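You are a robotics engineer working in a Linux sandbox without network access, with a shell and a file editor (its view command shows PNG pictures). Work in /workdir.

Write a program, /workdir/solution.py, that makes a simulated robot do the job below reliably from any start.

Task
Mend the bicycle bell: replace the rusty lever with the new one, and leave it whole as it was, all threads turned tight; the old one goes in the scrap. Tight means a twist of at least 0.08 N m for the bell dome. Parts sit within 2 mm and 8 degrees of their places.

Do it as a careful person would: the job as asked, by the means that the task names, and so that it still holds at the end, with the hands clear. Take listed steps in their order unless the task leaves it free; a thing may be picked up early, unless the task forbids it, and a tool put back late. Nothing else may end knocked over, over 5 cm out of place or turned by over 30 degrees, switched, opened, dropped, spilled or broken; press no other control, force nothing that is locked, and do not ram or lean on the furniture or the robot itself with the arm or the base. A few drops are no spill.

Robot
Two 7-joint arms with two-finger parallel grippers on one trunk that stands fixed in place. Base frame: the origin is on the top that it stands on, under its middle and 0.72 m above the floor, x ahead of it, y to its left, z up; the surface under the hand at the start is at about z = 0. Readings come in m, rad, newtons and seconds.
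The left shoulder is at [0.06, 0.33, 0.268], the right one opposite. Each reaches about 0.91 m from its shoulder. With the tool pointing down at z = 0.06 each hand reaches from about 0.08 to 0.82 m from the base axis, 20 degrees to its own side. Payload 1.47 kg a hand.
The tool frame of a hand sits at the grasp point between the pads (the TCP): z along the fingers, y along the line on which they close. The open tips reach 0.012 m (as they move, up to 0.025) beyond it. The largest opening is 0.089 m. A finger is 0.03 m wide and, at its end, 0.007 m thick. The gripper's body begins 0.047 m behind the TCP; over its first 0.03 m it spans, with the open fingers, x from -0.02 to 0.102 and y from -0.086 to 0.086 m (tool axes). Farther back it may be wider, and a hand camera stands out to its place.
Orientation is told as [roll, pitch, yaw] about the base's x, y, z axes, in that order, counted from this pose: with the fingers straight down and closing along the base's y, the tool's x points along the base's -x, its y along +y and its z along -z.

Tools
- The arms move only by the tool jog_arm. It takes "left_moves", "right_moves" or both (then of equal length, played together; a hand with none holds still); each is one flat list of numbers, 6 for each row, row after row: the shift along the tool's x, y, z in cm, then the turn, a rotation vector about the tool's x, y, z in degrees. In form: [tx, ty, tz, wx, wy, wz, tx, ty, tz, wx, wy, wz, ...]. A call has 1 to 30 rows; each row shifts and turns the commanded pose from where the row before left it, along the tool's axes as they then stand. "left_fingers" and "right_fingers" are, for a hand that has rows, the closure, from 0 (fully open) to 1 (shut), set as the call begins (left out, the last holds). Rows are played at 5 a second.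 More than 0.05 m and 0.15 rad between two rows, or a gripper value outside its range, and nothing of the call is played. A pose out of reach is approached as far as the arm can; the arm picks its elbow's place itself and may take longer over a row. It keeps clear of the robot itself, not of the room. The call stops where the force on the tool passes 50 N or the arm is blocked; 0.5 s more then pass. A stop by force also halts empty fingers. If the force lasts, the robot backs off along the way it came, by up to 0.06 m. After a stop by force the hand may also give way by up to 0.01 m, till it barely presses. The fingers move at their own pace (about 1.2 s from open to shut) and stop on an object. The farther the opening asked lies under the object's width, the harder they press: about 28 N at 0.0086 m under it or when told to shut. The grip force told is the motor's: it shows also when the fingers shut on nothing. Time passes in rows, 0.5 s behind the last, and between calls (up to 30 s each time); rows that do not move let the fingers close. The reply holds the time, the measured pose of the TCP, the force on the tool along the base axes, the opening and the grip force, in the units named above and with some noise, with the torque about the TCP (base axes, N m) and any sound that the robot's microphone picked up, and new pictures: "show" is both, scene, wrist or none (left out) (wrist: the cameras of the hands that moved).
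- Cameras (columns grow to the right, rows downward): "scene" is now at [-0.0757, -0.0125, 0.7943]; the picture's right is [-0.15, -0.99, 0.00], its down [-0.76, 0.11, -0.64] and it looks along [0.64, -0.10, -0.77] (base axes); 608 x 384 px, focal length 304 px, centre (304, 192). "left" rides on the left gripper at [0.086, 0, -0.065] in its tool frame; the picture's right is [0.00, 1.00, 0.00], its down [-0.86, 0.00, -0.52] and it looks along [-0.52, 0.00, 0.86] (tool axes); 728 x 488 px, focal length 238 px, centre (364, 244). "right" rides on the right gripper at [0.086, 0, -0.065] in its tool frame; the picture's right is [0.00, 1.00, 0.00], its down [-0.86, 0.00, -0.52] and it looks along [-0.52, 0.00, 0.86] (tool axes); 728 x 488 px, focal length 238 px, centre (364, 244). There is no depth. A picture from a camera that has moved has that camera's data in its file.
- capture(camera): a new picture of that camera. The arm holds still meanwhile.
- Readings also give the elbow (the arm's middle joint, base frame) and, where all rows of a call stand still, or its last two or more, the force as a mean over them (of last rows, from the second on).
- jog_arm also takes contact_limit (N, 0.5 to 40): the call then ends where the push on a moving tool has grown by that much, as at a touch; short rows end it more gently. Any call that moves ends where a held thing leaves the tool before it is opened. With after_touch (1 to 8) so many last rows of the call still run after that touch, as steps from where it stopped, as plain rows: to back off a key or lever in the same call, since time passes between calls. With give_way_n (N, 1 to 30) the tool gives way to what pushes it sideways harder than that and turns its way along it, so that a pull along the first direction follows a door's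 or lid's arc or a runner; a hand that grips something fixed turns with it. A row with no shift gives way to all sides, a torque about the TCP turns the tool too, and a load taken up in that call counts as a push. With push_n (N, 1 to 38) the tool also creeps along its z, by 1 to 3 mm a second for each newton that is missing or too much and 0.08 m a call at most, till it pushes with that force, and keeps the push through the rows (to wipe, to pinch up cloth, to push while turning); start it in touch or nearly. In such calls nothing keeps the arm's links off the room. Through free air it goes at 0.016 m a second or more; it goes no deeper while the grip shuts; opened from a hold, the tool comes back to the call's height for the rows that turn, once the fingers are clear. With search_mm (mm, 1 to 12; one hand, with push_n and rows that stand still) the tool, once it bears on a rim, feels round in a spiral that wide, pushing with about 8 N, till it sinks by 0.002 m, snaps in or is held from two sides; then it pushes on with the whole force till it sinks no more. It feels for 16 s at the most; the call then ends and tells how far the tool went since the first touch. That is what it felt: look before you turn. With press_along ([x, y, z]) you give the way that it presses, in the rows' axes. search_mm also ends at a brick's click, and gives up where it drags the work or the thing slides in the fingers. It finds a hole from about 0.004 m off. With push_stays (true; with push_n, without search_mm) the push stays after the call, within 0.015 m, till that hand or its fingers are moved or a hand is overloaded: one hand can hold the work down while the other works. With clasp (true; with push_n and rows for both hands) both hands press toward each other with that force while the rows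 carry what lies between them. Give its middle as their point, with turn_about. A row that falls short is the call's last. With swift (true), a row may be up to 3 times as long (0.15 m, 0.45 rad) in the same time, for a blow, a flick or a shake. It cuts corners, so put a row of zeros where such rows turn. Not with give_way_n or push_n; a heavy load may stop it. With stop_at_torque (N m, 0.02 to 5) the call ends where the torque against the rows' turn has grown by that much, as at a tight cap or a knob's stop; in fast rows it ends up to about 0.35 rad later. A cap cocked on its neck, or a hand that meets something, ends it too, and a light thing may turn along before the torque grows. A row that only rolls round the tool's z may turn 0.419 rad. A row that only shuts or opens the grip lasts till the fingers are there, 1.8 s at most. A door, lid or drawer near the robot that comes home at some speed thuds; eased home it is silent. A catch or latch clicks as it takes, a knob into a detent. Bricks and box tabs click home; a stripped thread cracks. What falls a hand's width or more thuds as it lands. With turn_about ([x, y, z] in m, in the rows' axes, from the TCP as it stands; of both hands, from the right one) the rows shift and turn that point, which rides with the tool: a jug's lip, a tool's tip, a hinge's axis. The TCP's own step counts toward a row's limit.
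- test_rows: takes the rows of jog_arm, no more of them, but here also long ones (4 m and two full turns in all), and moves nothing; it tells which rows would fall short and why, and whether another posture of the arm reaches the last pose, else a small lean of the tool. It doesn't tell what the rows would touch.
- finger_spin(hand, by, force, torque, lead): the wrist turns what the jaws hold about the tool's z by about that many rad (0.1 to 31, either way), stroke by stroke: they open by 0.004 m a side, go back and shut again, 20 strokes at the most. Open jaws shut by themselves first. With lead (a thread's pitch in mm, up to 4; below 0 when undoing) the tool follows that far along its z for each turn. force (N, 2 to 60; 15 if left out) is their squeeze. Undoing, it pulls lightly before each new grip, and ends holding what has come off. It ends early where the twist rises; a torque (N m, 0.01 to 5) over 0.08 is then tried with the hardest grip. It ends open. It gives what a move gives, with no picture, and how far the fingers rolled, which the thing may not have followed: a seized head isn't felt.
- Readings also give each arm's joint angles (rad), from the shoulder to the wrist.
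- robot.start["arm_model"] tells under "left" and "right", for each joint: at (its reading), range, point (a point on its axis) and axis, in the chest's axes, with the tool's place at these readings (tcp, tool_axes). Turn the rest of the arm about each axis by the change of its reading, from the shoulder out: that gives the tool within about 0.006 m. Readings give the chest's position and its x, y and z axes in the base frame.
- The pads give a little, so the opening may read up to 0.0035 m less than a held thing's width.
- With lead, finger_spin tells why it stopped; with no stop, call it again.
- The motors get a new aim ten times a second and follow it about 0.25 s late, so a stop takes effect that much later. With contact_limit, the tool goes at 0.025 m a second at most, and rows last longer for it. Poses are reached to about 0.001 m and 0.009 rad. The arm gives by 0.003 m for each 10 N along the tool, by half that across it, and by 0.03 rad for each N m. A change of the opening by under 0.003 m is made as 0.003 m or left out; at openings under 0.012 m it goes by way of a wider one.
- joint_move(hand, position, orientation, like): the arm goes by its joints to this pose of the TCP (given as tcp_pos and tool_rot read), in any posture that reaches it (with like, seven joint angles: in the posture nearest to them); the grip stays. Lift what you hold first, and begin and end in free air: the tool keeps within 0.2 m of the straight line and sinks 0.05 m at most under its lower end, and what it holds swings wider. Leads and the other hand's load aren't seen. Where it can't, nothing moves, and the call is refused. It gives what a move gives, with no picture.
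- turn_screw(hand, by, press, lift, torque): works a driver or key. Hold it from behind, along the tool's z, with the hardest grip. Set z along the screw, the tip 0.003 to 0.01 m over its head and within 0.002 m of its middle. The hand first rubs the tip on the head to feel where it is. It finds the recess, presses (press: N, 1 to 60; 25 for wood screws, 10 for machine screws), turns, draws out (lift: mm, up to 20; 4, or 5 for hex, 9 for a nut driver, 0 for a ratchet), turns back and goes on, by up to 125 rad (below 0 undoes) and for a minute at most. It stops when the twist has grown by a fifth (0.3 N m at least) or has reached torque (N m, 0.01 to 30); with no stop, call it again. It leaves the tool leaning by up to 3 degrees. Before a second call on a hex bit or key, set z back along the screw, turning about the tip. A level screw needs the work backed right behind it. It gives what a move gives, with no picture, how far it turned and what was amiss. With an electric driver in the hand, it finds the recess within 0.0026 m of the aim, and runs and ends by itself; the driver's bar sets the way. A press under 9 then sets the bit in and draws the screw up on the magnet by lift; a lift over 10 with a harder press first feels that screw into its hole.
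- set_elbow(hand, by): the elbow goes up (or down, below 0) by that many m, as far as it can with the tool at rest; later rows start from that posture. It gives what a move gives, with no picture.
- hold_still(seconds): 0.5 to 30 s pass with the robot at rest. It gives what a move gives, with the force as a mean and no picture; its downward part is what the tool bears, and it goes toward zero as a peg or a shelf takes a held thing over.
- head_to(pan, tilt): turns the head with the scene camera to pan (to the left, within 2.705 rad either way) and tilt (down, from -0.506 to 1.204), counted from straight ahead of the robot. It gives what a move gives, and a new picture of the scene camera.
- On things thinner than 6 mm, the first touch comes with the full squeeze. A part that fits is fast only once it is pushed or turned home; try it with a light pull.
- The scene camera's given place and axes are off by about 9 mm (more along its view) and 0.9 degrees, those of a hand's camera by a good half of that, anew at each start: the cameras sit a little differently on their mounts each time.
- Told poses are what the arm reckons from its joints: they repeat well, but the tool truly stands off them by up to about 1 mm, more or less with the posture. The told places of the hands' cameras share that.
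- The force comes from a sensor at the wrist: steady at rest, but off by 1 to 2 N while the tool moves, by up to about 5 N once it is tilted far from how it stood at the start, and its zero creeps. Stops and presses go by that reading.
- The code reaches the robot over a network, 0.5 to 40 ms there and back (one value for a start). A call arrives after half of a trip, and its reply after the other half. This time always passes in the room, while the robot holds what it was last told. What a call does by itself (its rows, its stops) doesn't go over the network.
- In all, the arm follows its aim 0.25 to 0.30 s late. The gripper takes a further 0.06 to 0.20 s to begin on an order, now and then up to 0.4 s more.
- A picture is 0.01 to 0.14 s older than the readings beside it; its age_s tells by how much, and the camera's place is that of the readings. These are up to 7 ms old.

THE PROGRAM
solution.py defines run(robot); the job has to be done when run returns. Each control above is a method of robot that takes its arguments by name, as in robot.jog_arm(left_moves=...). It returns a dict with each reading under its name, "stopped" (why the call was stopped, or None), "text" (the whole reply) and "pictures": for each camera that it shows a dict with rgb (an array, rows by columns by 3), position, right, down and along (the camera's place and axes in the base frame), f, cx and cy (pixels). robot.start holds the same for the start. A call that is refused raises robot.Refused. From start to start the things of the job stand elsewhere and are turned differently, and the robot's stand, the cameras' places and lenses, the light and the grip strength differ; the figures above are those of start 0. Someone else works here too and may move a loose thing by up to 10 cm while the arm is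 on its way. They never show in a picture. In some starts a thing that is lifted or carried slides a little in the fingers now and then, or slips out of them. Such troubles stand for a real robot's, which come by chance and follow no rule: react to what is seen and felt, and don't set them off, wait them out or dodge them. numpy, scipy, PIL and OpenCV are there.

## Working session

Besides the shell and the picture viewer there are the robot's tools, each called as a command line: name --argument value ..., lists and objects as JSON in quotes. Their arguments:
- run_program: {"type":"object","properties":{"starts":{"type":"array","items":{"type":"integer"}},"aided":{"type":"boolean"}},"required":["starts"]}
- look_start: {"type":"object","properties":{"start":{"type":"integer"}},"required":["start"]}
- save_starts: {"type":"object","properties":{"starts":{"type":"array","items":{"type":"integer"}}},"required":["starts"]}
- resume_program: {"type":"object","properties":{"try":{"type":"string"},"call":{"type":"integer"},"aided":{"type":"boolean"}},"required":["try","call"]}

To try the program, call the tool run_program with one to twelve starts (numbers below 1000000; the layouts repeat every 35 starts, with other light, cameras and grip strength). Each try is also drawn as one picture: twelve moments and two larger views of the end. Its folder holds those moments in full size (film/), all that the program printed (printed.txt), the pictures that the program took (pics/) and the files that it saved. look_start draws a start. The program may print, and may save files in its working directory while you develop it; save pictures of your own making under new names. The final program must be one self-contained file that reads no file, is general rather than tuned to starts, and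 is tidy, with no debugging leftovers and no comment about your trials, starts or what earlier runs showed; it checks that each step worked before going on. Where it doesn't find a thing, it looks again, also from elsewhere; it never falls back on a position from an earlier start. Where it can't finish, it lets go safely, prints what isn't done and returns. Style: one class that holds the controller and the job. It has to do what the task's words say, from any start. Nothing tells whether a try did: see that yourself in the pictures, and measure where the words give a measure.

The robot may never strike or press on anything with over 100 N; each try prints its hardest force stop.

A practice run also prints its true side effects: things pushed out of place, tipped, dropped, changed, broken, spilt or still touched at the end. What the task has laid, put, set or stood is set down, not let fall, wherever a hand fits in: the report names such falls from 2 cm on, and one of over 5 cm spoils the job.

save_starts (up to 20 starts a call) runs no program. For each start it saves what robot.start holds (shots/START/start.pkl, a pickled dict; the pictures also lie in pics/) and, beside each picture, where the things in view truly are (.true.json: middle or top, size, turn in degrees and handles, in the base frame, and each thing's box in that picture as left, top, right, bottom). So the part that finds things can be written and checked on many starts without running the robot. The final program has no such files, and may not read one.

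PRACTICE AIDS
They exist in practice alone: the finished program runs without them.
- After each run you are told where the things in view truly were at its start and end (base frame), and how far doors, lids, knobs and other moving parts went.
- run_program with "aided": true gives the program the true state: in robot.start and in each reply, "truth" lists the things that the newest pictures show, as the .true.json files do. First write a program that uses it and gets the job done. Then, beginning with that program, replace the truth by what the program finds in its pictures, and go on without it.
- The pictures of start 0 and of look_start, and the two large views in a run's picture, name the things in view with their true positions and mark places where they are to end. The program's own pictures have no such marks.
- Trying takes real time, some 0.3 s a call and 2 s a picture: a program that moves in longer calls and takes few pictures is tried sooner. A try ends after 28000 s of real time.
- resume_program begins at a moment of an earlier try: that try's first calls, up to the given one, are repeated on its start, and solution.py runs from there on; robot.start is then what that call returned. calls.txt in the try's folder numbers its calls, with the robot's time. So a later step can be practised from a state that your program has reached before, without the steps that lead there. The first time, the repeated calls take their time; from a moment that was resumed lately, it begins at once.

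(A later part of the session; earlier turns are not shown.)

```bash
cd /workdir; cat src/a_geometry.py
```

```text
"""Mends a bicycle bell: opens it, swaps the rusty lever for the new one and closes it tight again.

The things are known by their shapes and found by fitting these to the pictures. Poses are 4 x 4
matrices in the base frame; lengths are in m, but shapes and grips are written down in mm.
"""
from collections import namedtuple
from itertools import product
from types import SimpleNamespace

import cv2
import numpy as np
from scipy.spatial import ConvexHull
from scipy.spatial.transform import Rotation

MM = 0.001
DEG = np.pi / 180


# ---------------------------------------------------------------- poses

def pose(position=(0, 0, 0), rotation=None):
    matrix = np.eye(4)
    matrix[:3, 3] = position
    if rotation is not None:
        matrix[:3, :3] = rotation
    return matrix


def shift(x=0.0, y=0.0, z=0.0):
    return pose((x, y, z))


def turn(x=0.0, y=0.0, z=0.0):
    return pose(rotation=Rotation.from_rotvec([x, y, z]).as_matrix())


def at(x=0.0, y=0.0, z=0.0, yaw=0.0):
    """An upright pose from mm and degrees."""
    return shift(x * MM, y * MM, z * MM) @ turn(z=yaw * DEG)


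def nudge(numbers):
    """A pose from a shift and a rotation vector."""
    return shift(*numbers[:3]) @ turn(*numbers[3:6])


def inverse(matrix):
    return np.linalg.inv(matrix)


def apply(matrix, points):
    return np.asarray(points) @ matrix[:3, :3].T + matrix[:3, 3]


def difference(a, b):
    """The shift and the rotation vector, in the axes of pose a, that lead to pose b."""
    step = inverse(a) @ b
    return np.append(step[:3, 3], Rotation.from_matrix(step[:3, :3]).as_rotvec())


def distance(a, b):
    """How far two poses are apart, seen from above."""
    return np.linalg.norm(a[:2, 3] - b[:2, 3])


def yaw_of(matrix):
    return np.arctan2(matrix[1, 0], matrix[0, 0])


def tilt_of(matrix):
    return np.arccos(np.clip(matrix[2, 2], -1, 1))


def lean_of(axis):
    """The shortest turn from straight up to a unit vector, as a rotation vector."""
    heading = np.arctan2(axis[1], axis[0])
    return np.arccos(np.clip(axis[2], -1, 1)) * np.array([-np.sin(heading), np.cos(heading), 0])


def wrap(angle, period=2 * np.pi):
    return (angle + period / 2) % period - period / 2


def line(start, end, step, angle=0.14):
    """Poses along the straight way between two poses, without the first."""
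    way = difference(start, end)
    count = int(np.ceil(max(np.linalg.norm(way[:3]) / step, np.linalg.norm(way[3:]) / angle, 1e-6)))
    return [start @ nudge(way * k / count) for k in range(1, count + 1)]


DOWN = turn(y=np.pi)


# ---------------------------------------------------------------- shapes

Solid = namedtuple("Solid", "colour corners planes")


def solid(colour, corners, place=np.eye(4)):
    """A convex piece of one colour."""
    corners = apply(place, np.array(corners, float) * MM)
    return Solid(colour, corners, np.unique(ConvexHull(corners).equations.round(7), axis=0))


def box(xs, ys, zs):
    return list(product(xs, ys, zs))


# Applied to the eight corners of a box, this gives points all over it.
FILL = np.array([np.prod(box((1 - a, a), (1 - b, b), (1 - c, c)), axis=1)
                 for a, b, c in product(np.linspace(0, 1, 6), repeat=3)])


def block(xs, ys, zs, bevel):
    """Corners of a box with bevelled edges."""
    inner = [(low + bevel, high - bevel) for low, high in (xs, ys, zs)]
    return box(xs, inner[1], inner[2]) + box(inner[0], ys, inner[2]) + box(inner[0], inner[1], zs)


def lathe(profile, x=0.0, y=0.0):
    """Corners of a body of revolution about an upright axis, from (radius, height) pairs."""
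    angles = np.linspace(0, 2 * np.pi, 36 if profile[0][0] > 8 else 20, endpoint=False)
    return [(x + r * np.cos(a), y + r * np.sin(a), z) for r, z in profile for a in angles]


def disc(radius, bottom, top, x=0.0, y=0.0):
    return lathe([(radius, bottom), (radius, top)], x, y)


def rod(radius, start, end, height):
    """Corners of a level cylinder along x."""
    return [(z, y, x + height) for x, y, z in disc(radius, start, end)]


def corners_of(solids):
    return np.concatenate([piece.corners for piece in solids])


def middle_of(solids, place):
    """Upright axes in the middle of a body."""
    corners = apply(place, corners_of(solids))
    return pose((corners.min(0) + corners.max(0)) / 2)


def bottom_of(solids, place):
    return apply(place, corners_of(solids))[:, 2].min()


def stances(solids, up, level, step=15):
    """The poses, turned by so many degrees each, in which a body rests on a level with one of its directions up."""
    rest = turn(*-lean_of(np.divide(up, np.linalg.norm(up))))
    return [shift(z=level - bottom_of(solids, rest)) @ at(yaw=yaw) @ rest for yaw in range(0, 360, step)]


def entry(piece, origin, rays):
    """How far along each ray a solid begins; infinite where the ray misses it."""
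    height = piece.planes[:, :3] @ origin + piece.planes[:, 3]
    slope = rays @ piece.planes[:, :3].T
    reach = -height / np.where(np.abs(slope) < 1e-12, 1e-12, slope)
    near = np.where(slope < 0, reach, 0).max(1)
    far = np.where(slope >= 0, reach, np.inf).min(1)
    return np.where(near < far, near, np.inf)


def gap(points, solids, place, far=0.1):
    """A lower bound of the distance between some points and a body, told up to far."""
    local, least = apply(inverse(place), points), far
    for piece in solids:
        near = ((local > piece.corners.min(0) - far) & (local < piece.corners.max(0) + far)).all(1)
        least = (local[near] @ piece.planes[:, :3].T + piece.planes[:, 3]).max(1).min(initial=least)
    return least


def lever(pad, top, sides):
    """A lever about its pivot, with the thumb pad along x. Its top may look unlike its sides."""
    pieces = [solid(pad, block((18.2, 36), (-3.45, 3.45), (0, 14), 1.25))]
    for colour, arm, hub in ((sides, (0, 2.45), (0, 6.05)), (top, (2.45, 2.5), (6.05, 6.1))):
        pieces += [solid(colour, disc(4.95, *hub)), solid(colour, box((0, 20), (-3.5, 3.5), arm)),
                   solid(colour, box((0,), (-3, 3), arm) + box((22.3,), (-4.7, 4.7), arm), at(yaw=135))]
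    return pieces + [solid("steel", disc(2.1, 6.1, 6.15))]


def pin(height, place):
    return solid("chrome", lathe([(2, 0), (2, height - 1), (1.1, height)]), place)


# The places of the parts in the stand.
POST, PIVOT, AXLE = at(z=66), at(-9.06, -17.13, 66, -110), at(15.28, -3.18, 66, 168.5)
CAP = at(z=71.3, yaw=-110)

DOME = lathe([(29, 0), (29, 10), (27.5, 13.9), (22, 20.5), (12, 24.8), (2, 25.3)])
RACK = [solid("red", box((-68, 68), (-34, 34), (0, 5.8))),
        solid("red", box((-63.5, -48.7), (-16.6, 16.6), (3, 53.8))),
        solid("red", box((48.7, 63.5), (-16.6, 16.6), (3, 53.8))),
        solid("steel", rod(11.1, -81, 64, 38.7)),
        solid("black", rod(15, 64, 150, 38.7))]
BASE = [solid("steel", disc(28.25, -0.5, 0), POST),
        solid("steel", box((0, 22.9), (-10.4, 10.4), (-0.5, 0)), PIVOT),
        pin(25.1, POST), pin(8, PIVOT), pin(10.4, AXLE)]

# The first solid of each thing has the colour by which it is looked for.
SHAPES = {
    "stand": RACK + BASE,
    "bell": [solid("gold", DOME, CAP), *RACK, *BASE],
    "dome": [solid("gold", DOME)],
    "striker": [solid("black", box((-21.9, 21.9), (-4.95, 4.95), (13.6, 16.4))),
                solid("gold", disc(5.6, 16.7, 18.35, 16.1)),
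                solid("gold", disc(5.6, 16.7, 18.35, -16.1)),
                solid("black", disc(5.6, 13.6, 17.3)),
                solid("hole", disc(2.1, 17.3, 17.35)),
                solid("black", disc(4.9, 0, 13.6))],
    "gear": [solid("cream", disc(10.6, 6, 8.5)),
             solid("cream", disc(4.45, 0, 12.1)),
             solid("hole", disc(2.1, 12.1, 12.15)),
             solid("hole", disc(2.1, -0.05, 0))],
    "rusty lever": lever("rust", "rust", "rust"),
    "new lever": lever("blue", "chrome", "steel"),
    "tray": [solid("gold", box((-55, 55), (-43, 43), (0, 4)) + box((-48, 48), (-50, 50), (0, 4))),
             *(solid("gold", box((55 * s,), (-43, 43), (0, 24)) + box((52 * s,), (-48, 48), (0, 24))) for s in (-1, 1)),
             *(solid("gold", box((-48, 48), (50 * s,), (0, 24)) + box((-53, 53), (47 * s,), (0, 24))) for s in (-1, 1))],
    "leaflet": [solid("cream", FILL @ (box((-210, 210), (-97, 97), (4,)) + box((-210, 210), (55, 65), (265,))))],
}
GUARD = [solid("steel", disc(10, 66, 91))]
```

```bash
cd /workdir; cat src/b_vision.py
```

```text
# ---------------------------------------------------------------- pictures

COLOURS = {"table": (155, 190, 165), "red": (160, 45, 45), "gold": (180, 135, 25), "blue": (35, 85, 190),
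           "rust": (140, 72, 45), "cream": (215, 212, 195), "steel": (150, 152, 160), "chrome": (150, 150, 155),
           "black": (35, 35, 38), "hole": (5, 5, 5)}
PALETTE = list(COLOURS)
RGB = np.array(list(COLOURS.values()), float)


def colour_masks(rgb):
    """For each colour of the palette, the pixels that may show it."""
    smooth = cv2.GaussianBlur(rgb, (0, 0), 0.7)
    hue, saturation, value = cv2.split(cv2.cvtColor(smooth, cv2.COLOR_RGB2HSV))
    green = 1 - smooth[..., 0] / np.maximum(smooth[..., 1], 1)
    table = (hue > 70) & (hue < 185) & (saturation > 0.04) & (saturation < 0.45) & (value > 50)
    table &= green > 0.4 * (np.percentile(green[table], 85) if table.any() else 0)
    vivid = (saturation > 0.4) & (value > 35)
    hue = (hue + 30) % 360 - 30
    return np.stack([table,
                     vivid & (hue < 11),
                     vivid & (hue > 28) & (hue < 62),
                     vivid & (hue > 205) & (hue < 250) & (value > 60),
                     vivid & (hue > 7) & (hue < 32),
                     ~table & ~vivid & (value > 110),
                     ~table & ~vivid,
                     ~table,
                     ~table & (value < 100),
                     value >= 0])


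def camera_of(picture):
    axes = np.array([picture["right"], picture["down"], picture["along"]], float).T
    return pose(picture["position"], Rotation.from_matrix(axes).as_matrix())


def view_of(picture, carrier=np.eye(4), mount=None, covers=()):
    """A picture with its camera, which sits on a carrier or else where it is told to be.

    covers are bodies in front of the lens whose edges are not to be trusted.
    """
    rgb = np.asarray(picture["rgb"], np.float32)
    return SimpleNamespace(rgb=rgb, masks=colour_masks(rgb), carrier=carrier, covers=list(covers),
                           camera=camera_of(picture) if mount is None else carrier @ mount, focal=picture["f"],
                           centre=np.array([picture["cx"], picture["cy"]]) - 0.5, size=np.array(rgb.shape[1::-1]))


def project(view, points, camera=None):
    local = apply(inverse(view.camera if camera is None else camera), points)
    return local[..., :2] / np.maximum(local[..., 2:], 1e-3) * view.focal + view.centre


def rays_of(view, pixels):
    flat = (np.asarray(pixels, float) - view.centre) / view.focal
    rays = np.concatenate([flat, np.ones_like(flat[..., :1])], -1) @ view.camera[:3, :3].T
    return rays / np.linalg.norm(rays, axis=-1, keepdims=True)


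def on_level(view, pixel, height):
    """Where a pixel's ray meets a level; far off if it does not look down."""
    ray, origin = rays_of(view, pixel), view.camera[:3, 3]
    return origin + ray * (height - origin[2]) / min(ray[2], -1e-3)


def inside(view, pixels):
    return ((pixels >= 2) & (pixels < view.size - 3)).all(-1)


def shows(view, colour, points):
    """Whether the picture has the colour at each of the points."""
    pixels = project(view, points)
    column, row = np.moveaxis(np.clip(pixels.round(), 0, view.size - 1).astype(int), -1, 0)
    return inside(view, pixels) & view.masks[PALETTE.index(colour), row, column]


def paint(view, bodies, corner, size, step=1):
    """The colours that the bodies give a window of the picture; 0 where none of them is."""
    canvas = np.zeros(tuple(size[::-1]), np.uint8)
    pieces = [(apply(place, piece.corners), piece.colour) for solids, place in bodies for piece in solids]
    for corners, colour in sorted(pieces, key=lambda piece: piece[0][:, 2].max()):
        ahead = corners[(corners - view.camera[:3, 3]) @ view.camera[:3, 2] > 0.02]
        if len(ahead):
            pixels = (project(view, ahead) - corner) / step
            cv2.fillConvexPoly(canvas, cv2.convexHull((pixels * 8).astype(np.int32)), PALETTE.index(colour), shift=3)
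    return canvas


def overlay(view, masks, solids, place):
    """Slides a body's likeness over the picture: how well it agrees at best, and by what shift in pixels.

    masks are the picture's colours, but the first tells where it shows what is known to be there.
    """
    pixels = project(view, apply(place, corners_of(solids)))
    extent = np.ptp(pixels, axis=0)
    step = int(np.ceil(extent.max() / 48))
    play = int(extent.max() / step / 2) + 2
    corner = np.floor(pixels.min(0)).astype(int) - 5 * step
    size = (extent / step).astype(int) + 11
    likeness = paint(view, [(solids, place)], corner, size, step)
    body = (likeness > 0).astype(np.uint8)
    ring = cv2.dilate(body, np.ones((7, 7))) - cv2.dilate(body, np.ones((3, 3)))
    columns, rows = (corner[k] + step * np.arange(-play, size[k] + play) for k in (0, 1))
    window = masks[:, np.clip(rows, 0, view.size[1] - 1)[:, None], np.clip(columns, 0, view.size[0] - 1)]
    window &= inside(view, np.stack(np.meshgrid(columns, rows), -1))

    def count(index, template):
        return cv2.matchTemplate(window[index].astype(np.float32), template.astype(np.float32), cv2.TM_CCORR)

    within = sum(count(index, likeness == index) for index in np.unique(likeness)[1:]) / body.sum()
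    scores = within * count(0, ring) / ring.sum()
    row, column = np.unravel_index(scores.argmax(), scores.shape)
    return scores[row, column], (np.array([column, row]) - play) * step


def sightings(view, solids, poses, others, near, radius):
    """Where a body may stand, by its colours: (score, pose) pairs, the best first.

    poses are those to try, apart from their place on the table; it is looked for within the
    radius about the point near.
    """
    known = paint(view, [*others, *view.covers], (0, 0), view.size)
    explained = (known > 0) & np.take_along_axis(view.masks, known[None], 0)[0]
    masks = view.masks & ~explained
    masks[0] |= explained
    key = view.masks[PALETTE.index(solids[0].colour)]
    taken = cv2.dilate((key & explained).astype(np.uint8), np.ones((3, 3)))
    _, _, stats, middles = cv2.connectedComponentsWithStats((key & (taken == 0)).astype(np.uint8))
    centre = solids[0].corners.mean(0)
    sides = np.sort(np.ptp(solids[0].corners, axis=0))
    span = np.ptp(corners_of(solids), axis=0).max()
    blobs = []
    for area, middle in zip(stats[1:, cv2.CC_STAT_AREA], middles[1:]):
        point = on_level(view, middle, apply(poses[0], centre)[2])
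        depth = np.linalg.norm(point - view.camera[:3, 3])
        scale = view.focal / depth
        if (np.linalg.norm(point[:2] - near[:2]) < radius + span / 2
                and max(0.12 * sides[1] * sides[2] * scale ** 2, 4) < area < 3 * (span * scale) ** 2
                and cast(view, [middle], others)[0][0] > depth - 8 * MM):
            blobs.append((-area / scale ** 2, *middle))
    found = []
    for _, *middle in sorted(blobs)[:6]:
        tries = []
        for stance in poses:
            spot = apply(stance, centre)
            score, offset = overlay(view, masks, solids, pose(on_level(view, middle, spot[2]) - spot) @ stance)
            tries.append((score, pose(on_level(view, middle + offset, spot[2]) - spot) @ stance))
        found += sorted(tries, key=lambda pair: -pair[0])[:1]
    return sorted(found, key=lambda pair: -pair[0])


def cast(view, pixels, bodies):
    """The distance and the colour of the first solid that each pixel shows."""
    rays = rays_of(view, pixels)
    depth, colour = np.full(len(rays), np.inf), np.zeros(len(rays), int)
    for solids, place in bodies:
        origin, local = apply(inverse(place), view.camera[:3, 3]), rays @ place[:3, :3]
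        for piece in solids:
            reach = entry(piece, origin, local)
            colour[reach < depth] = PALETTE.index(piece.colour)
            depth = np.minimum(depth, reach)
    return depth, colour


def outline(view, solids, place, others):
    """The visible colour edges of a body: points in its frame, their normals, and the colours on both sides."""
    points, normals, inner = [], [], []
    for piece in solids:
        pixels = project(view, apply(place, piece.corners))
        ring = cv2.convexHull(pixels.astype(np.float32), returnPoints=False)[:, 0]
        ring = np.append(ring, ring[0])
        sides = np.diff(pixels[ring], axis=0)
        run = np.append(0, np.cumsum(np.linalg.norm(sides, axis=1)))
        stops = np.arange(1, run[-1], max(2, run[-1] / 200))
        side = sides[np.searchsorted(run, stops, "right") - 1]
        points.append(np.stack([np.interp(stops, run, axis) for axis in piece.corners[ring].T], 1))
        normals.append(side[:, ::-1] * [1, -1] / np.linalg.norm(side, axis=1, keepdims=True))
        inner.append(np.full(len(stops), PALETTE.index(piece.colour)))
    points, normals, inner = (np.concatenate(column) for column in (points, normals, inner))
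    world = apply(place, points)
    pixels = project(view, world)
    bodies = [(solids, place), *others, *view.covers]
    outer = cast(view, pixels + 1.5 * normals, bodies)[1]
    keep = inside(view, pixels) & (outer != inner) & (cast(view, pixels - 1.5 * normals, bodies)[1] == inner)
    keep &= cast(view, pixels, bodies)[0] > np.linalg.norm(world - view.camera[:3, 3], axis=1) - 1.5 * MM
    for side in (-3, 3):
        keep &= np.isinf(cast(view, pixels + side * normals, view.covers)[0])
    return points[keep], normals[keep], inner[keep], outer[keep]


def edge_strength(view, spots, normals, change):
    """How much the picture changes across each spot in the way that the change of colour expects."""
    def sample(offset):
        grid = np.ascontiguousarray(spots + offset, np.float32)
        return cv2.remap(view.rgb, grid, None, cv2.INTER_LINEAR, borderMode=cv2.BORDER_REPLICATE)

    across, along = 0.75 * normals[:, None], 0.6 * normals[:, None, ::-1] * [1, -1]
    step = sum(sample(side + across) - sample(side - across) for side in (along, -along)) / 2
    lighter = change.mean(1, keepdims=True)
    tint = change - lighter
    vivid = np.linalg.norm(tint, axis=1, keepdims=True)
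    light = np.where(np.abs(lighter) > 70, step.mean(2) * np.sign(lighter), np.abs(step.mean(2)))
    return np.einsum("nkc,nc->nk", step, tint / np.maximum(vivid, 20)) + light * np.where(vivid > 60, 0.25, 0.8)


def match(view, solids, place, others, reach):
    """Pairs a body's edges with those of the picture: points, normals, pixels and weights."""
    points, normals, inner, outer = outline(view, solids, place, others)
    if not len(points):
        return points, normals, normals, np.zeros(0)
    pixels = project(view, apply(place, points))
    offsets = np.arange(-reach, reach + 0.1, 0.5)
    spots = pixels[:, None] + offsets[:, None] * normals[:, None]
    strength = edge_strength(view, spots, normals, RGB[outer] - RGB[inner])
    found = (strength * np.exp(-0.5 * (offsets / reach) ** 2)).argmax(1)
    best = np.clip(found, 1, len(offsets) - 2)
    before, peak, after = (strength[np.arange(len(best)), best + k] for k in (-1, 0, 1))
    fraction = np.clip((after - before) / np.maximum(2 * (2 * peak - before - after), 1e-3), -1, 1)
    weight = np.clip((peak - 4) / 25, 0, 1) * (found == best)
    return points, normals, pixels + (offsets[best] + 0.5 * fraction)[:, None] * normals, weight


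def fit(views, solids, place, spread, others=(), reaches=(5, 3, 2, 2), axes=None, mount=None, guesses=None):
    """Moves a body till its edges lie on those of the pictures.

    spread tells how far it may shift (mm) and turn (degrees) in the given axes, else in its own. With a
    mount, that of the camera is fitted too. guesses tell where each picture by itself shows the body.
    Returns the pose, the share of the outline that was found, and the mount.
    """
    spread = np.array([*spread, 4, 4, 4, 0.6, 0.6, 0.6]) * np.tile(np.repeat([MM, DEG], 3), 2)
    free = np.diag(spread)[(spread > 0) & (np.arange(12) < (6 if mount is None else 12))]
    numbers, share = np.zeros(len(free)), 0.0
    axes = place if axes is None else axes
    local = inverse(axes) @ place

    def poses(values):
        change = values @ free
        return axes @ nudge(change[:6]) @ local, None if mount is None else mount @ nudge(change[6:])

    def misses(values, matches):
        body, seat = poses(values)
        return np.concatenate([
            ((project(view, apply(body, points), None if mount is None else view.carrier @ seat) - pixels) * normals).sum(1)
            for view, (points, normals, pixels, _) in zip(views, matches)])

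    for reach in reaches:
        bodies, guesses = guesses or [poses(numbers)[0]] * len(views), None
        matches = [match(view, solids, body, others, reach) for view, body in zip(views, bodies)]
        trust = np.concatenate([pairs[3] for pairs in matches])
        if len(trust) < 10:
            return place, 0.0, mount
        for _ in range(4):
            miss = misses(numbers, matches)
            slopes = np.stack([(misses(numbers + 0.01 * unit, matches) - miss) / 0.01 for unit in np.eye(len(free))], 1)
            weighted = slopes.T * trust / (1 + (miss / (0.3 * reach)) ** 2)
            numbers = numbers - np.linalg.solve(weighted @ slopes + np.eye(len(free)), weighted @ miss + numbers)
        share = np.mean((trust > 0.15) & (np.abs(misses(numbers, matches)) < 1.0))
        if mount is not None:
            for view in views:
                view.camera = view.carrier @ poses(numbers)[1]
    return poses(numbers)[0], share, poses(numbers)[1]


def recognise(views, solids, rests, levels, others, near, guesses=()):
    """How a body lies near a point, from pictures of several sides: how well that fits, and its pose.

    rests are the directions in it that may point up, levels the heights on which it may lie. That it
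    leans or hangs on something is believed only if it fits clearly better.
    """
    guesses, results = list(guesses), [(0.0, None)]
    for up, level in product(rests, levels):
        poses = stances(solids, up, level)
        found = [pair for view in views for pair in sightings(view, solids, poses, others, near, 0.04)]
        guesses += [place for score, place in sorted(found, key=lambda pair: -pair[0])[:2] if score > 0.25]
    for place in guesses:
        for spread, doubt in (((5, 5, 0, 0, 0, 10), 0.0), ((5, 5, 3, 10, 10, 10), 0.1)):
            place, share, _ = fit(views, solids, place, spread, others, (8, 5, 3, 2, 2), middle_of(solids, place))
            if bottom_of(solids, place) > min(levels) - 2.5 * MM:
                results.append((share - doubt, place))
    return max(results, key=lambda result: result[0])
```

```bash
cd /workdir; cat src/c_robot.py
```

```text
# ---------------------------------------------------------------- the table top

CELL = 0.01
CELLS = np.stack(np.meshgrid(np.arange(-0.2, 1.1, CELL), np.arange(-1, 1, CELL), indexing="ij"), -1)


def leaflet_likeness(views, place):
    """How well a pose explains the pictures: the face is pale with red drawings, and hides the table."""
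    x, z = np.meshgrid(np.arange(-0.2, 0.21, 0.01), np.arange(0.01, 0.26, 0.01))
    face = apply(place, np.stack([x, -0.097 + 0.57 * z, z], -1))
    pale, red, table = (np.any([shows(view, colour, face) for view in views], 0).mean()
                        for colour in ("cream", "red", "table"))
    return pale * min(red / 0.01, 1) * (1 - table) ** 4


def find_leaflet(views, bare, stand):
    """The pose of the leaflet that faces the stand, by its footprint in the bare table; None if it is not seen."""
    grid = np.stack(np.meshgrid(*[np.arange(-28, 29) * CELL] * 2, indexing="ij"), -1)
    best, found = 0.08, None
    for yaw in np.arange(0, 360, 3) * DEG:
        x, y = np.moveaxis(grid @ turn(z=yaw)[:2, :2], -1, 0)
        front, depth = np.abs(x) < 0.21, np.abs(y + 0.047) < 0.05
        zones = (front & depth, front & (np.abs(y + 0.112) < 0.015), depth & (np.abs(np.abs(x) - 0.225) < 0.015))
        under, before, beside = (cv2.filter2D(bare.astype(np.float32), -1, zone / zone.sum()) for zone in zones)
        x, y = np.moveaxis((stand[:2, 3] - CELLS) @ turn(z=yaw)[:2, :2], -1, 0)
        scores = (1 - under) ** 2 * before * (0.5 + beside) / 1.5 * (np.abs(x) < -1.5 * y) * (np.hypot(x, y) < 0.6)
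        for row, column in np.argwhere((scores == cv2.dilate(scores, np.ones((15, 15)))) & (scores > 0.25)):
            place = shift(*CELLS[row, column], stand[2, 3]) @ turn(z=yaw)
            score = scores[row, column] * leaflet_likeness(views, place)
            if score > best:
                best, found = score, place
    if found is None:
        return None
    fits = [fit(views, SHAPES["leaflet"], found @ at(x), (20, 5, 0, 0, 0, 2), reaches=(20, 10, 5, 3)) for x in (0, -25, 25)]
    return max(fits, key=lambda result: result[1])[0]


def table_top(bare, points):
    """The largest patch of bare table, and the lines that bound it together with some other points."""
    labels = cv2.connectedComponents(cv2.morphologyEx(bare.astype(np.uint8), cv2.MORPH_OPEN, np.ones((3, 3))))[1]
    patch = labels == np.bincount(labels[labels > 0]).argmax()
    return patch, ConvexHull(np.vstack([CELLS[patch], points])).equations


def is_littered(view, spot, bodies):
    """Whether a picture shows something on the table round a spot, other than the bodies."""
    grid = np.array([(x, y, 0) for x, y in product(range(-44, 45, 2), repeat=2) if np.hypot(x, y) < 45])
    points = apply(spot, grid * MM)
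    pixels = project(view, points)
    hidden = cv2.dilate(paint(view, [*bodies, *view.covers], (0, 0), view.size), np.ones((9, 9)))
    seen = inside(view, pixels)
    column, row = pixels[seen].round().astype(int).T
    return np.sum((hidden[row, column] == 0) & ~shows(view, "table", points[seen])) > 30


# ---------------------------------------------------------------- the robot's shape

HANDS = ("left", "right")
WIDEST = 0.089
FINGER = 15 * MM
UPPER_ARM, FOREARM, WRIST_BACK, WRIST_SIDE = 0.298, 0.351, 0.247, 0.076
PALM = box((-33, 33), (-55, 55), (-58, -45))


def tip_reach(opening):
    """How far the fingertips stand out beyond the TCP."""
    return np.interp(opening, [0, 0.008, 0.02, 0.04, 0.058, 0.07, WIDEST],
                     [24.6, 25.5, 25.7, 24.6, 21.9, 19.1, 12.6]) * MM


def finger_corners(opening, slack=0.0):
    """The eight corners, in mm and tool axes, of each finger and of its linkage."""
    half, tip, side = opening / 2 / MM - slack, tip_reach(opening) / MM + slack, FINGER / MM + slack
    finger = ((half, half + 7 + 2 * slack, tip), (half, half + 14 + 2 * slack, tip - 45))
    linkage = ((half, half + 22, tip - 45), (0, 55 + 0.7 * half, -70))
    return [[(x, sign * y, z) for x in (-side, side) for inner, outer, z in levels for y in (inner, outer)]
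            for levels in (finger, linkage) for sign in (-1, 1)]


def hand_points(opening):
    """Points that fill the fingers, the gripper's body and its camera, in tool axes."""
    body = box((-58, 40), (-70, 70), (-85, -170))
    camera = [(x, y, z) for front, z in ((82, -47), (120, -95)) for x in (-20, front) for y in (-45, 45)]
    return np.concatenate([FILL @ corners for corners in [*finger_corners(opening), body, camera]]) * MM


def arm_points(shoulder, tool):
    """Points along an arm with its elbow up, from the shoulder to the gripper; None beyond its reach."""
    back = tool[:3, 3] - WRIST_BACK * tool[:3, 2]
    away = (back - shoulder) * [1, 1, 0]
    away -= (away @ tool[:3, 2]) * tool[:3, 2]
    wrist = back - WRIST_SIDE * away / np.linalg.norm(away)
    length = np.linalg.norm(wrist - shoulder)
    if not 0.14 < length < 0.635:
        return None
    along = (wrist - shoulder) / length
    upward = np.array([0, 0, 1]) - along[2] * along
    share = (UPPER_ARM ** 2 + length ** 2 - FOREARM ** 2) / (2 * length)
    elbow = shoulder + share * along + np.sqrt(UPPER_ARM ** 2 - share ** 2) * upward / np.linalg.norm(upward)
    joints = [shoulder, elbow, wrist, back, (back + tool[:3, 3]) / 2]
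    return np.concatenate([np.linspace(a, b, 8) for a, b in zip(joints, joints[1:])])


def wrist_stretched(shoulder, tool):
    """Whether the hand leans out so far that it comes in line with the forearm, where the wrist flips over."""
    away = tool[:2, 3] - shoulder[:2]
    radius = np.linalg.norm(away)
    return tool[:2, 2] @ away / radius > np.sin(np.interp(radius, [0.55, 0.8], [33, 47]) * DEG)


def to_polar(shoulder, tool):
    """A tool pose as radius, azimuth and height about a shoulder, twist, roll and pitch.

    The twist runs from 0 to a full turn, as the last joint does, which cannot pass 0.
    """
    x, y = tool[:2, 3] - shoulder[:2]
    azimuth = np.arctan2(y, x)
    local = turn(z=-azimuth) @ tool @ DOWN
    lean = lean_of(local[:3, 2])
    twist = yaw_of(turn(*-lean) @ local) % (2 * np.pi)
    return np.array([np.hypot(x, y), azimuth, tool[2, 3], twist, *apply(turn(z=-twist), lean)[:2]])


def from_polar(shoulder, radius, azimuth, height, twist, *lean):
    return shift(*shoulder[:2], height) @ turn(z=azimuth) @ shift(radius) @ turn(z=twist) @ turn(*lean) @ DOWN


def sweep(start, end, height, bow):
    """Polar poses in small steps at a height from over one to over another, bowed up and toward an easy reach."""
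    change = end - start
    shifts = (np.hypot(change[0], change[1] * max(start[0], end[0])) + 4 * bow) / 0.03
    turns = (abs(change[1] + change[3]) + np.hypot(*change[4:])) / 0.12
    places = np.linspace(start, end, int(max(shifts, turns)) + 2)
    arch = np.sin(np.linspace(0, np.pi, len(places)))
    places[:, 0] += arch * np.clip(0.45 - places[:, 0], -bow, bow)
    places[:, 2] = height + 0.7 * bow * arch
    return places


def outward(lean, twist):
    """The roll and the pitch with which the fingers point away from the shoulder."""
    return apply(turn(z=-twist), (0, -lean, 0))[:2]


# ---------------------------------------------------------------- the parts of the bell

# seat: its pose in the stand; tips: where the fingertips take it; width: the opening that holds it;
# pin: how high over its seat it meets its pin; period: the turn after which it looks the same, 0 if round;
# pinches: pairs of points by which it can be held.
Part = namedtuple("Part", "seat tips width pin period pinches")

# tool: the tool's pose in the part; width: the opening expected on the part; least: the least that counts as a hold;
# opening, shut: the openings that are asked for to come at the part and to hold it.
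Grip = namedtuple("Grip", "tool width least opening shut")

LEVER = Part(PIVOT, at(30, 0, 4.3), 7 * MM, 8 * MM, 360 * DEG,
             [((28, -3.5, 7), (28, 3.5, 7)), ((28, 0, 0), (28, 0, 14)), ((36, 0, 7), (-19.1, 12.4, 1.2))])
PARTS = {"dome": Part(CAP, at(z=2.8), 57 * MM, 6 * MM, 0, [((0, -28.5, 5), (0, 28.5, 5))]),
         "striker": Part(POST, at(-6, 0, 11.3, 180), 10.8 * MM, 24.9 * MM, 180 * DEG,
                         [((0, -5.4, 12), (0, 5.4, 12)), ((-21.9, 0, 14.5), (21.9, 0, 14.5))]),
         "gear": Part(AXLE, at(-4, 0, 4), 19.6 * MM, 10.4 * MM, 0, [((0, -9.8, 7.2), (0, 9.8, 7.2))]),
         "rusty lever": LEVER,
         "new lever": LEVER}

# The directions in a thing that may point up when it lies at rest.
UP, UNDER = (0, 0, 1), (0, 0, -1)
LEVER_RESTS = [UP, (0, 1, 0), (-0.31, -0.95, 0), (0.29, 0, -0.96)]
RESTS = {"dome": [UP, UNDER],
         "striker": [UP, UNDER, (0, 1, 0.11), (-0.63, 0, 0.78)],
         "gear": [UP, UNDER, (0.68, 0, 0.73), (1, 0, 0)],
         "rusty lever": LEVER_RESTS,
         "new lever": LEVER_RESTS,
         "tray": [UP]}

PLAY = 11 * MM
DOME_TOP = 96.6 * MM
TRAY_FLOOR = 4 * MM
ROOM = {"leaflet": 25 * MM}
BACK = shift(z=-0.045)
LIFT = 0.035
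HOVER = 0.06
HIGH = 0.33
STROKE = 45 * DEG
TIGHT = 0.115
ATTEMPTS = 10


def grip_of(tool, width, firm=True):
    least = width - 3 * MM if firm else 3 * MM
    return Grip(tool, width, least, width + PLAY, max(least - 7 * MM, 0))


def fitting_grips(name):
    """The grips, in a part's axes, with which it goes in and out of the bell; the best first."""
    part, grips = PARTS[name], []
    for yaw, pitch in product((0, np.pi), (0,) if name == "dome" else (0, -6 * DEG, 6 * DEG)):
        tips = part.tips @ turn(z=yaw) @ shift(z=FINGER * abs(np.sin(pitch))) @ DOWN @ turn(y=pitch)
        grips.append(grip_of(tips @ shift(z=-tip_reach(part.width)), part.width))
    return grips


def spins(name):
    """The turns about its axis that leave a part as it is; the smallest first."""
    step = round(PARTS[name].period / DEG) or 30
    return [at(yaw=yaw) for yaw in sorted(range(0, 360, step), key=lambda yaw: abs(wrap(yaw, 360)))]


def turned_like(name, place, other):
    """Of the poses in which a part looks the same, the one that is turned most like another pose."""
    angle, period = difference(place, other)[5], PARTS[name].period
    return place @ turn(z=angle - (wrap(angle, period) if period else 0))


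def gear_way_round(views, place):
    """The gear's pose with its ends told apart: the brightness ripples round its pinion, but not round its hub."""
    angles, votes = np.linspace(0, 2 * np.pi, 72, endpoint=False), 0
    for view in views:
        sight = apply(inverse(place), view.camera[:3, 3])
        ring = np.stack([3.9 * np.cos(angles), 3.9 * np.sin(angles), np.full(72, 12.1 * (sight[2] > 0))], 1)
        pixels = project(view, apply(place, ring * MM))[None].astype(np.float32)
        ripple = np.abs(np.fft.rfft(cv2.remap(view.rgb, pixels, None, cv2.INTER_CUBIC)[0].mean(1)))[9:11].max() / 36
        if abs(sight[2]) > 0.5 * np.linalg.norm(sight):
            votes += np.tanh(np.log(ripple / 5 + 1e-6)) * np.sign(sight[2])
    return place @ at(z=12.1) @ DOWN if votes > 0 else place


def setting_pitch(name, held, width):
    """The pitch at which the hand sets a part down best, upright and from no height, and how bad that is."""
    pitches = np.arange(-42, 73) * DEG
    ups = np.array([np.sin(pitches), 0 * pitches, -np.cos(pitches)])
    tilts = np.arccos(np.clip(held[:3, 2] @ ups, -1, 1))
    falls = (apply(held, corners_of(SHAPES[name])) @ ups).min(0) - (hand_points(width) @ ups).min(0)
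    costs = (tilts + 0.1 * np.abs(pitches)) / DEG + (np.maximum(falls, 0) / (6 * MM)) ** 2
    return pitches[costs.argmin()], costs.min()


def pinch_grips(name, place, ends):
    """Cost, tool pose and width of each grip on two points of a part that keeps off the rest of it and the ground."""
    x, y, z = ends[1] - ends[0]
    width, corners = np.hypot(x, y), apply(place, corners_of(SHAPES[name]))
    if abs(z) > 0.4 * width:
        return
    tip, hand = tip_reach(width), hand_points(width)
    for side, pitch, aside in product((1, -1), (0, 15, -15, 30, -30, -42, 45, 58, 68), (0, 4, -4, 8, -8, 11, -11)):
        tool = pose(ends.mean(0)) @ turn(z=np.arctan2(-side * x, side * y)) @ DOWN @ turn(y=pitch * DEG)
        tool = tool @ shift(aside * MM, 0, -tip)
        across, _, along = apply(inverse(tool), ends).T
        room = (apply(tool, hand)[:, 2].min() - corners[:, 2].min() - 0.8 * MM) / np.cos(pitch * DEG)
        hold = min(5 * MM, tip + room - along.max())
        tool = tool @ shift(z=along.max() + hold - tip)
        beside = np.abs(apply(inverse(tool), corners) - [0, 0, tip - 0.05]) - [FINGER + MM, width / 2 + 2 * MM, 0.05 + MM]
        if hold > 1.8 * MM and np.abs(across).max() < 12 * MM and not ((beside * [1, -1, 1]) < 0).all(1).any():
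            cost = setting_pitch(name, inverse(tool) @ place, width)[1] + 0.1 * abs(pitch) + 0.2 * abs(aside) - 2 * hold / MM
            yield cost, inverse(place) @ tool, width


def span_of(corners, direction):
    """Where two faces that close along a level direction meet a body, as points straight across from each other."""
    along = corners @ direction
    middle = np.mean([corners[np.abs(along - end) < 0.5 * MM].mean(0) for end in (along.min(), along.max())], 0)
    return middle + np.outer((-0.5, 0.5), direction) * np.ptp(along)


def loose_grips(name, place):
    """The grips, in a part's axes, that take it however it lies.

    Those come first that can set it down most upright, and those last that just close on its outermost points.
    """
    lean, corners = lean_of(place[2, :3]), apply(place, corners_of(SHAPES[name]))
    facing = place @ turn(z=np.arctan2(-lean[0], lean[1]) * (PARTS[name].period == 0))
    firm = [apply(facing @ spin, np.array(ends) * MM)
            for spin in spins(name) if spin[0, 0] > -0.1 for ends in PARTS[name].pinches]
    rough = [span_of(corners, at(yaw=yaw)[:3, 0]) for yaw in range(0, 180, 20)]
    for pinches in (firm, rough):
        rated = sorted((grip for ends in pinches for grip in pinch_grips(name, place, ends)), key=lambda grip: grip[0])
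        yield from (grip_of(tool, width, pinches is firm) for _, tool, width in rated)
```

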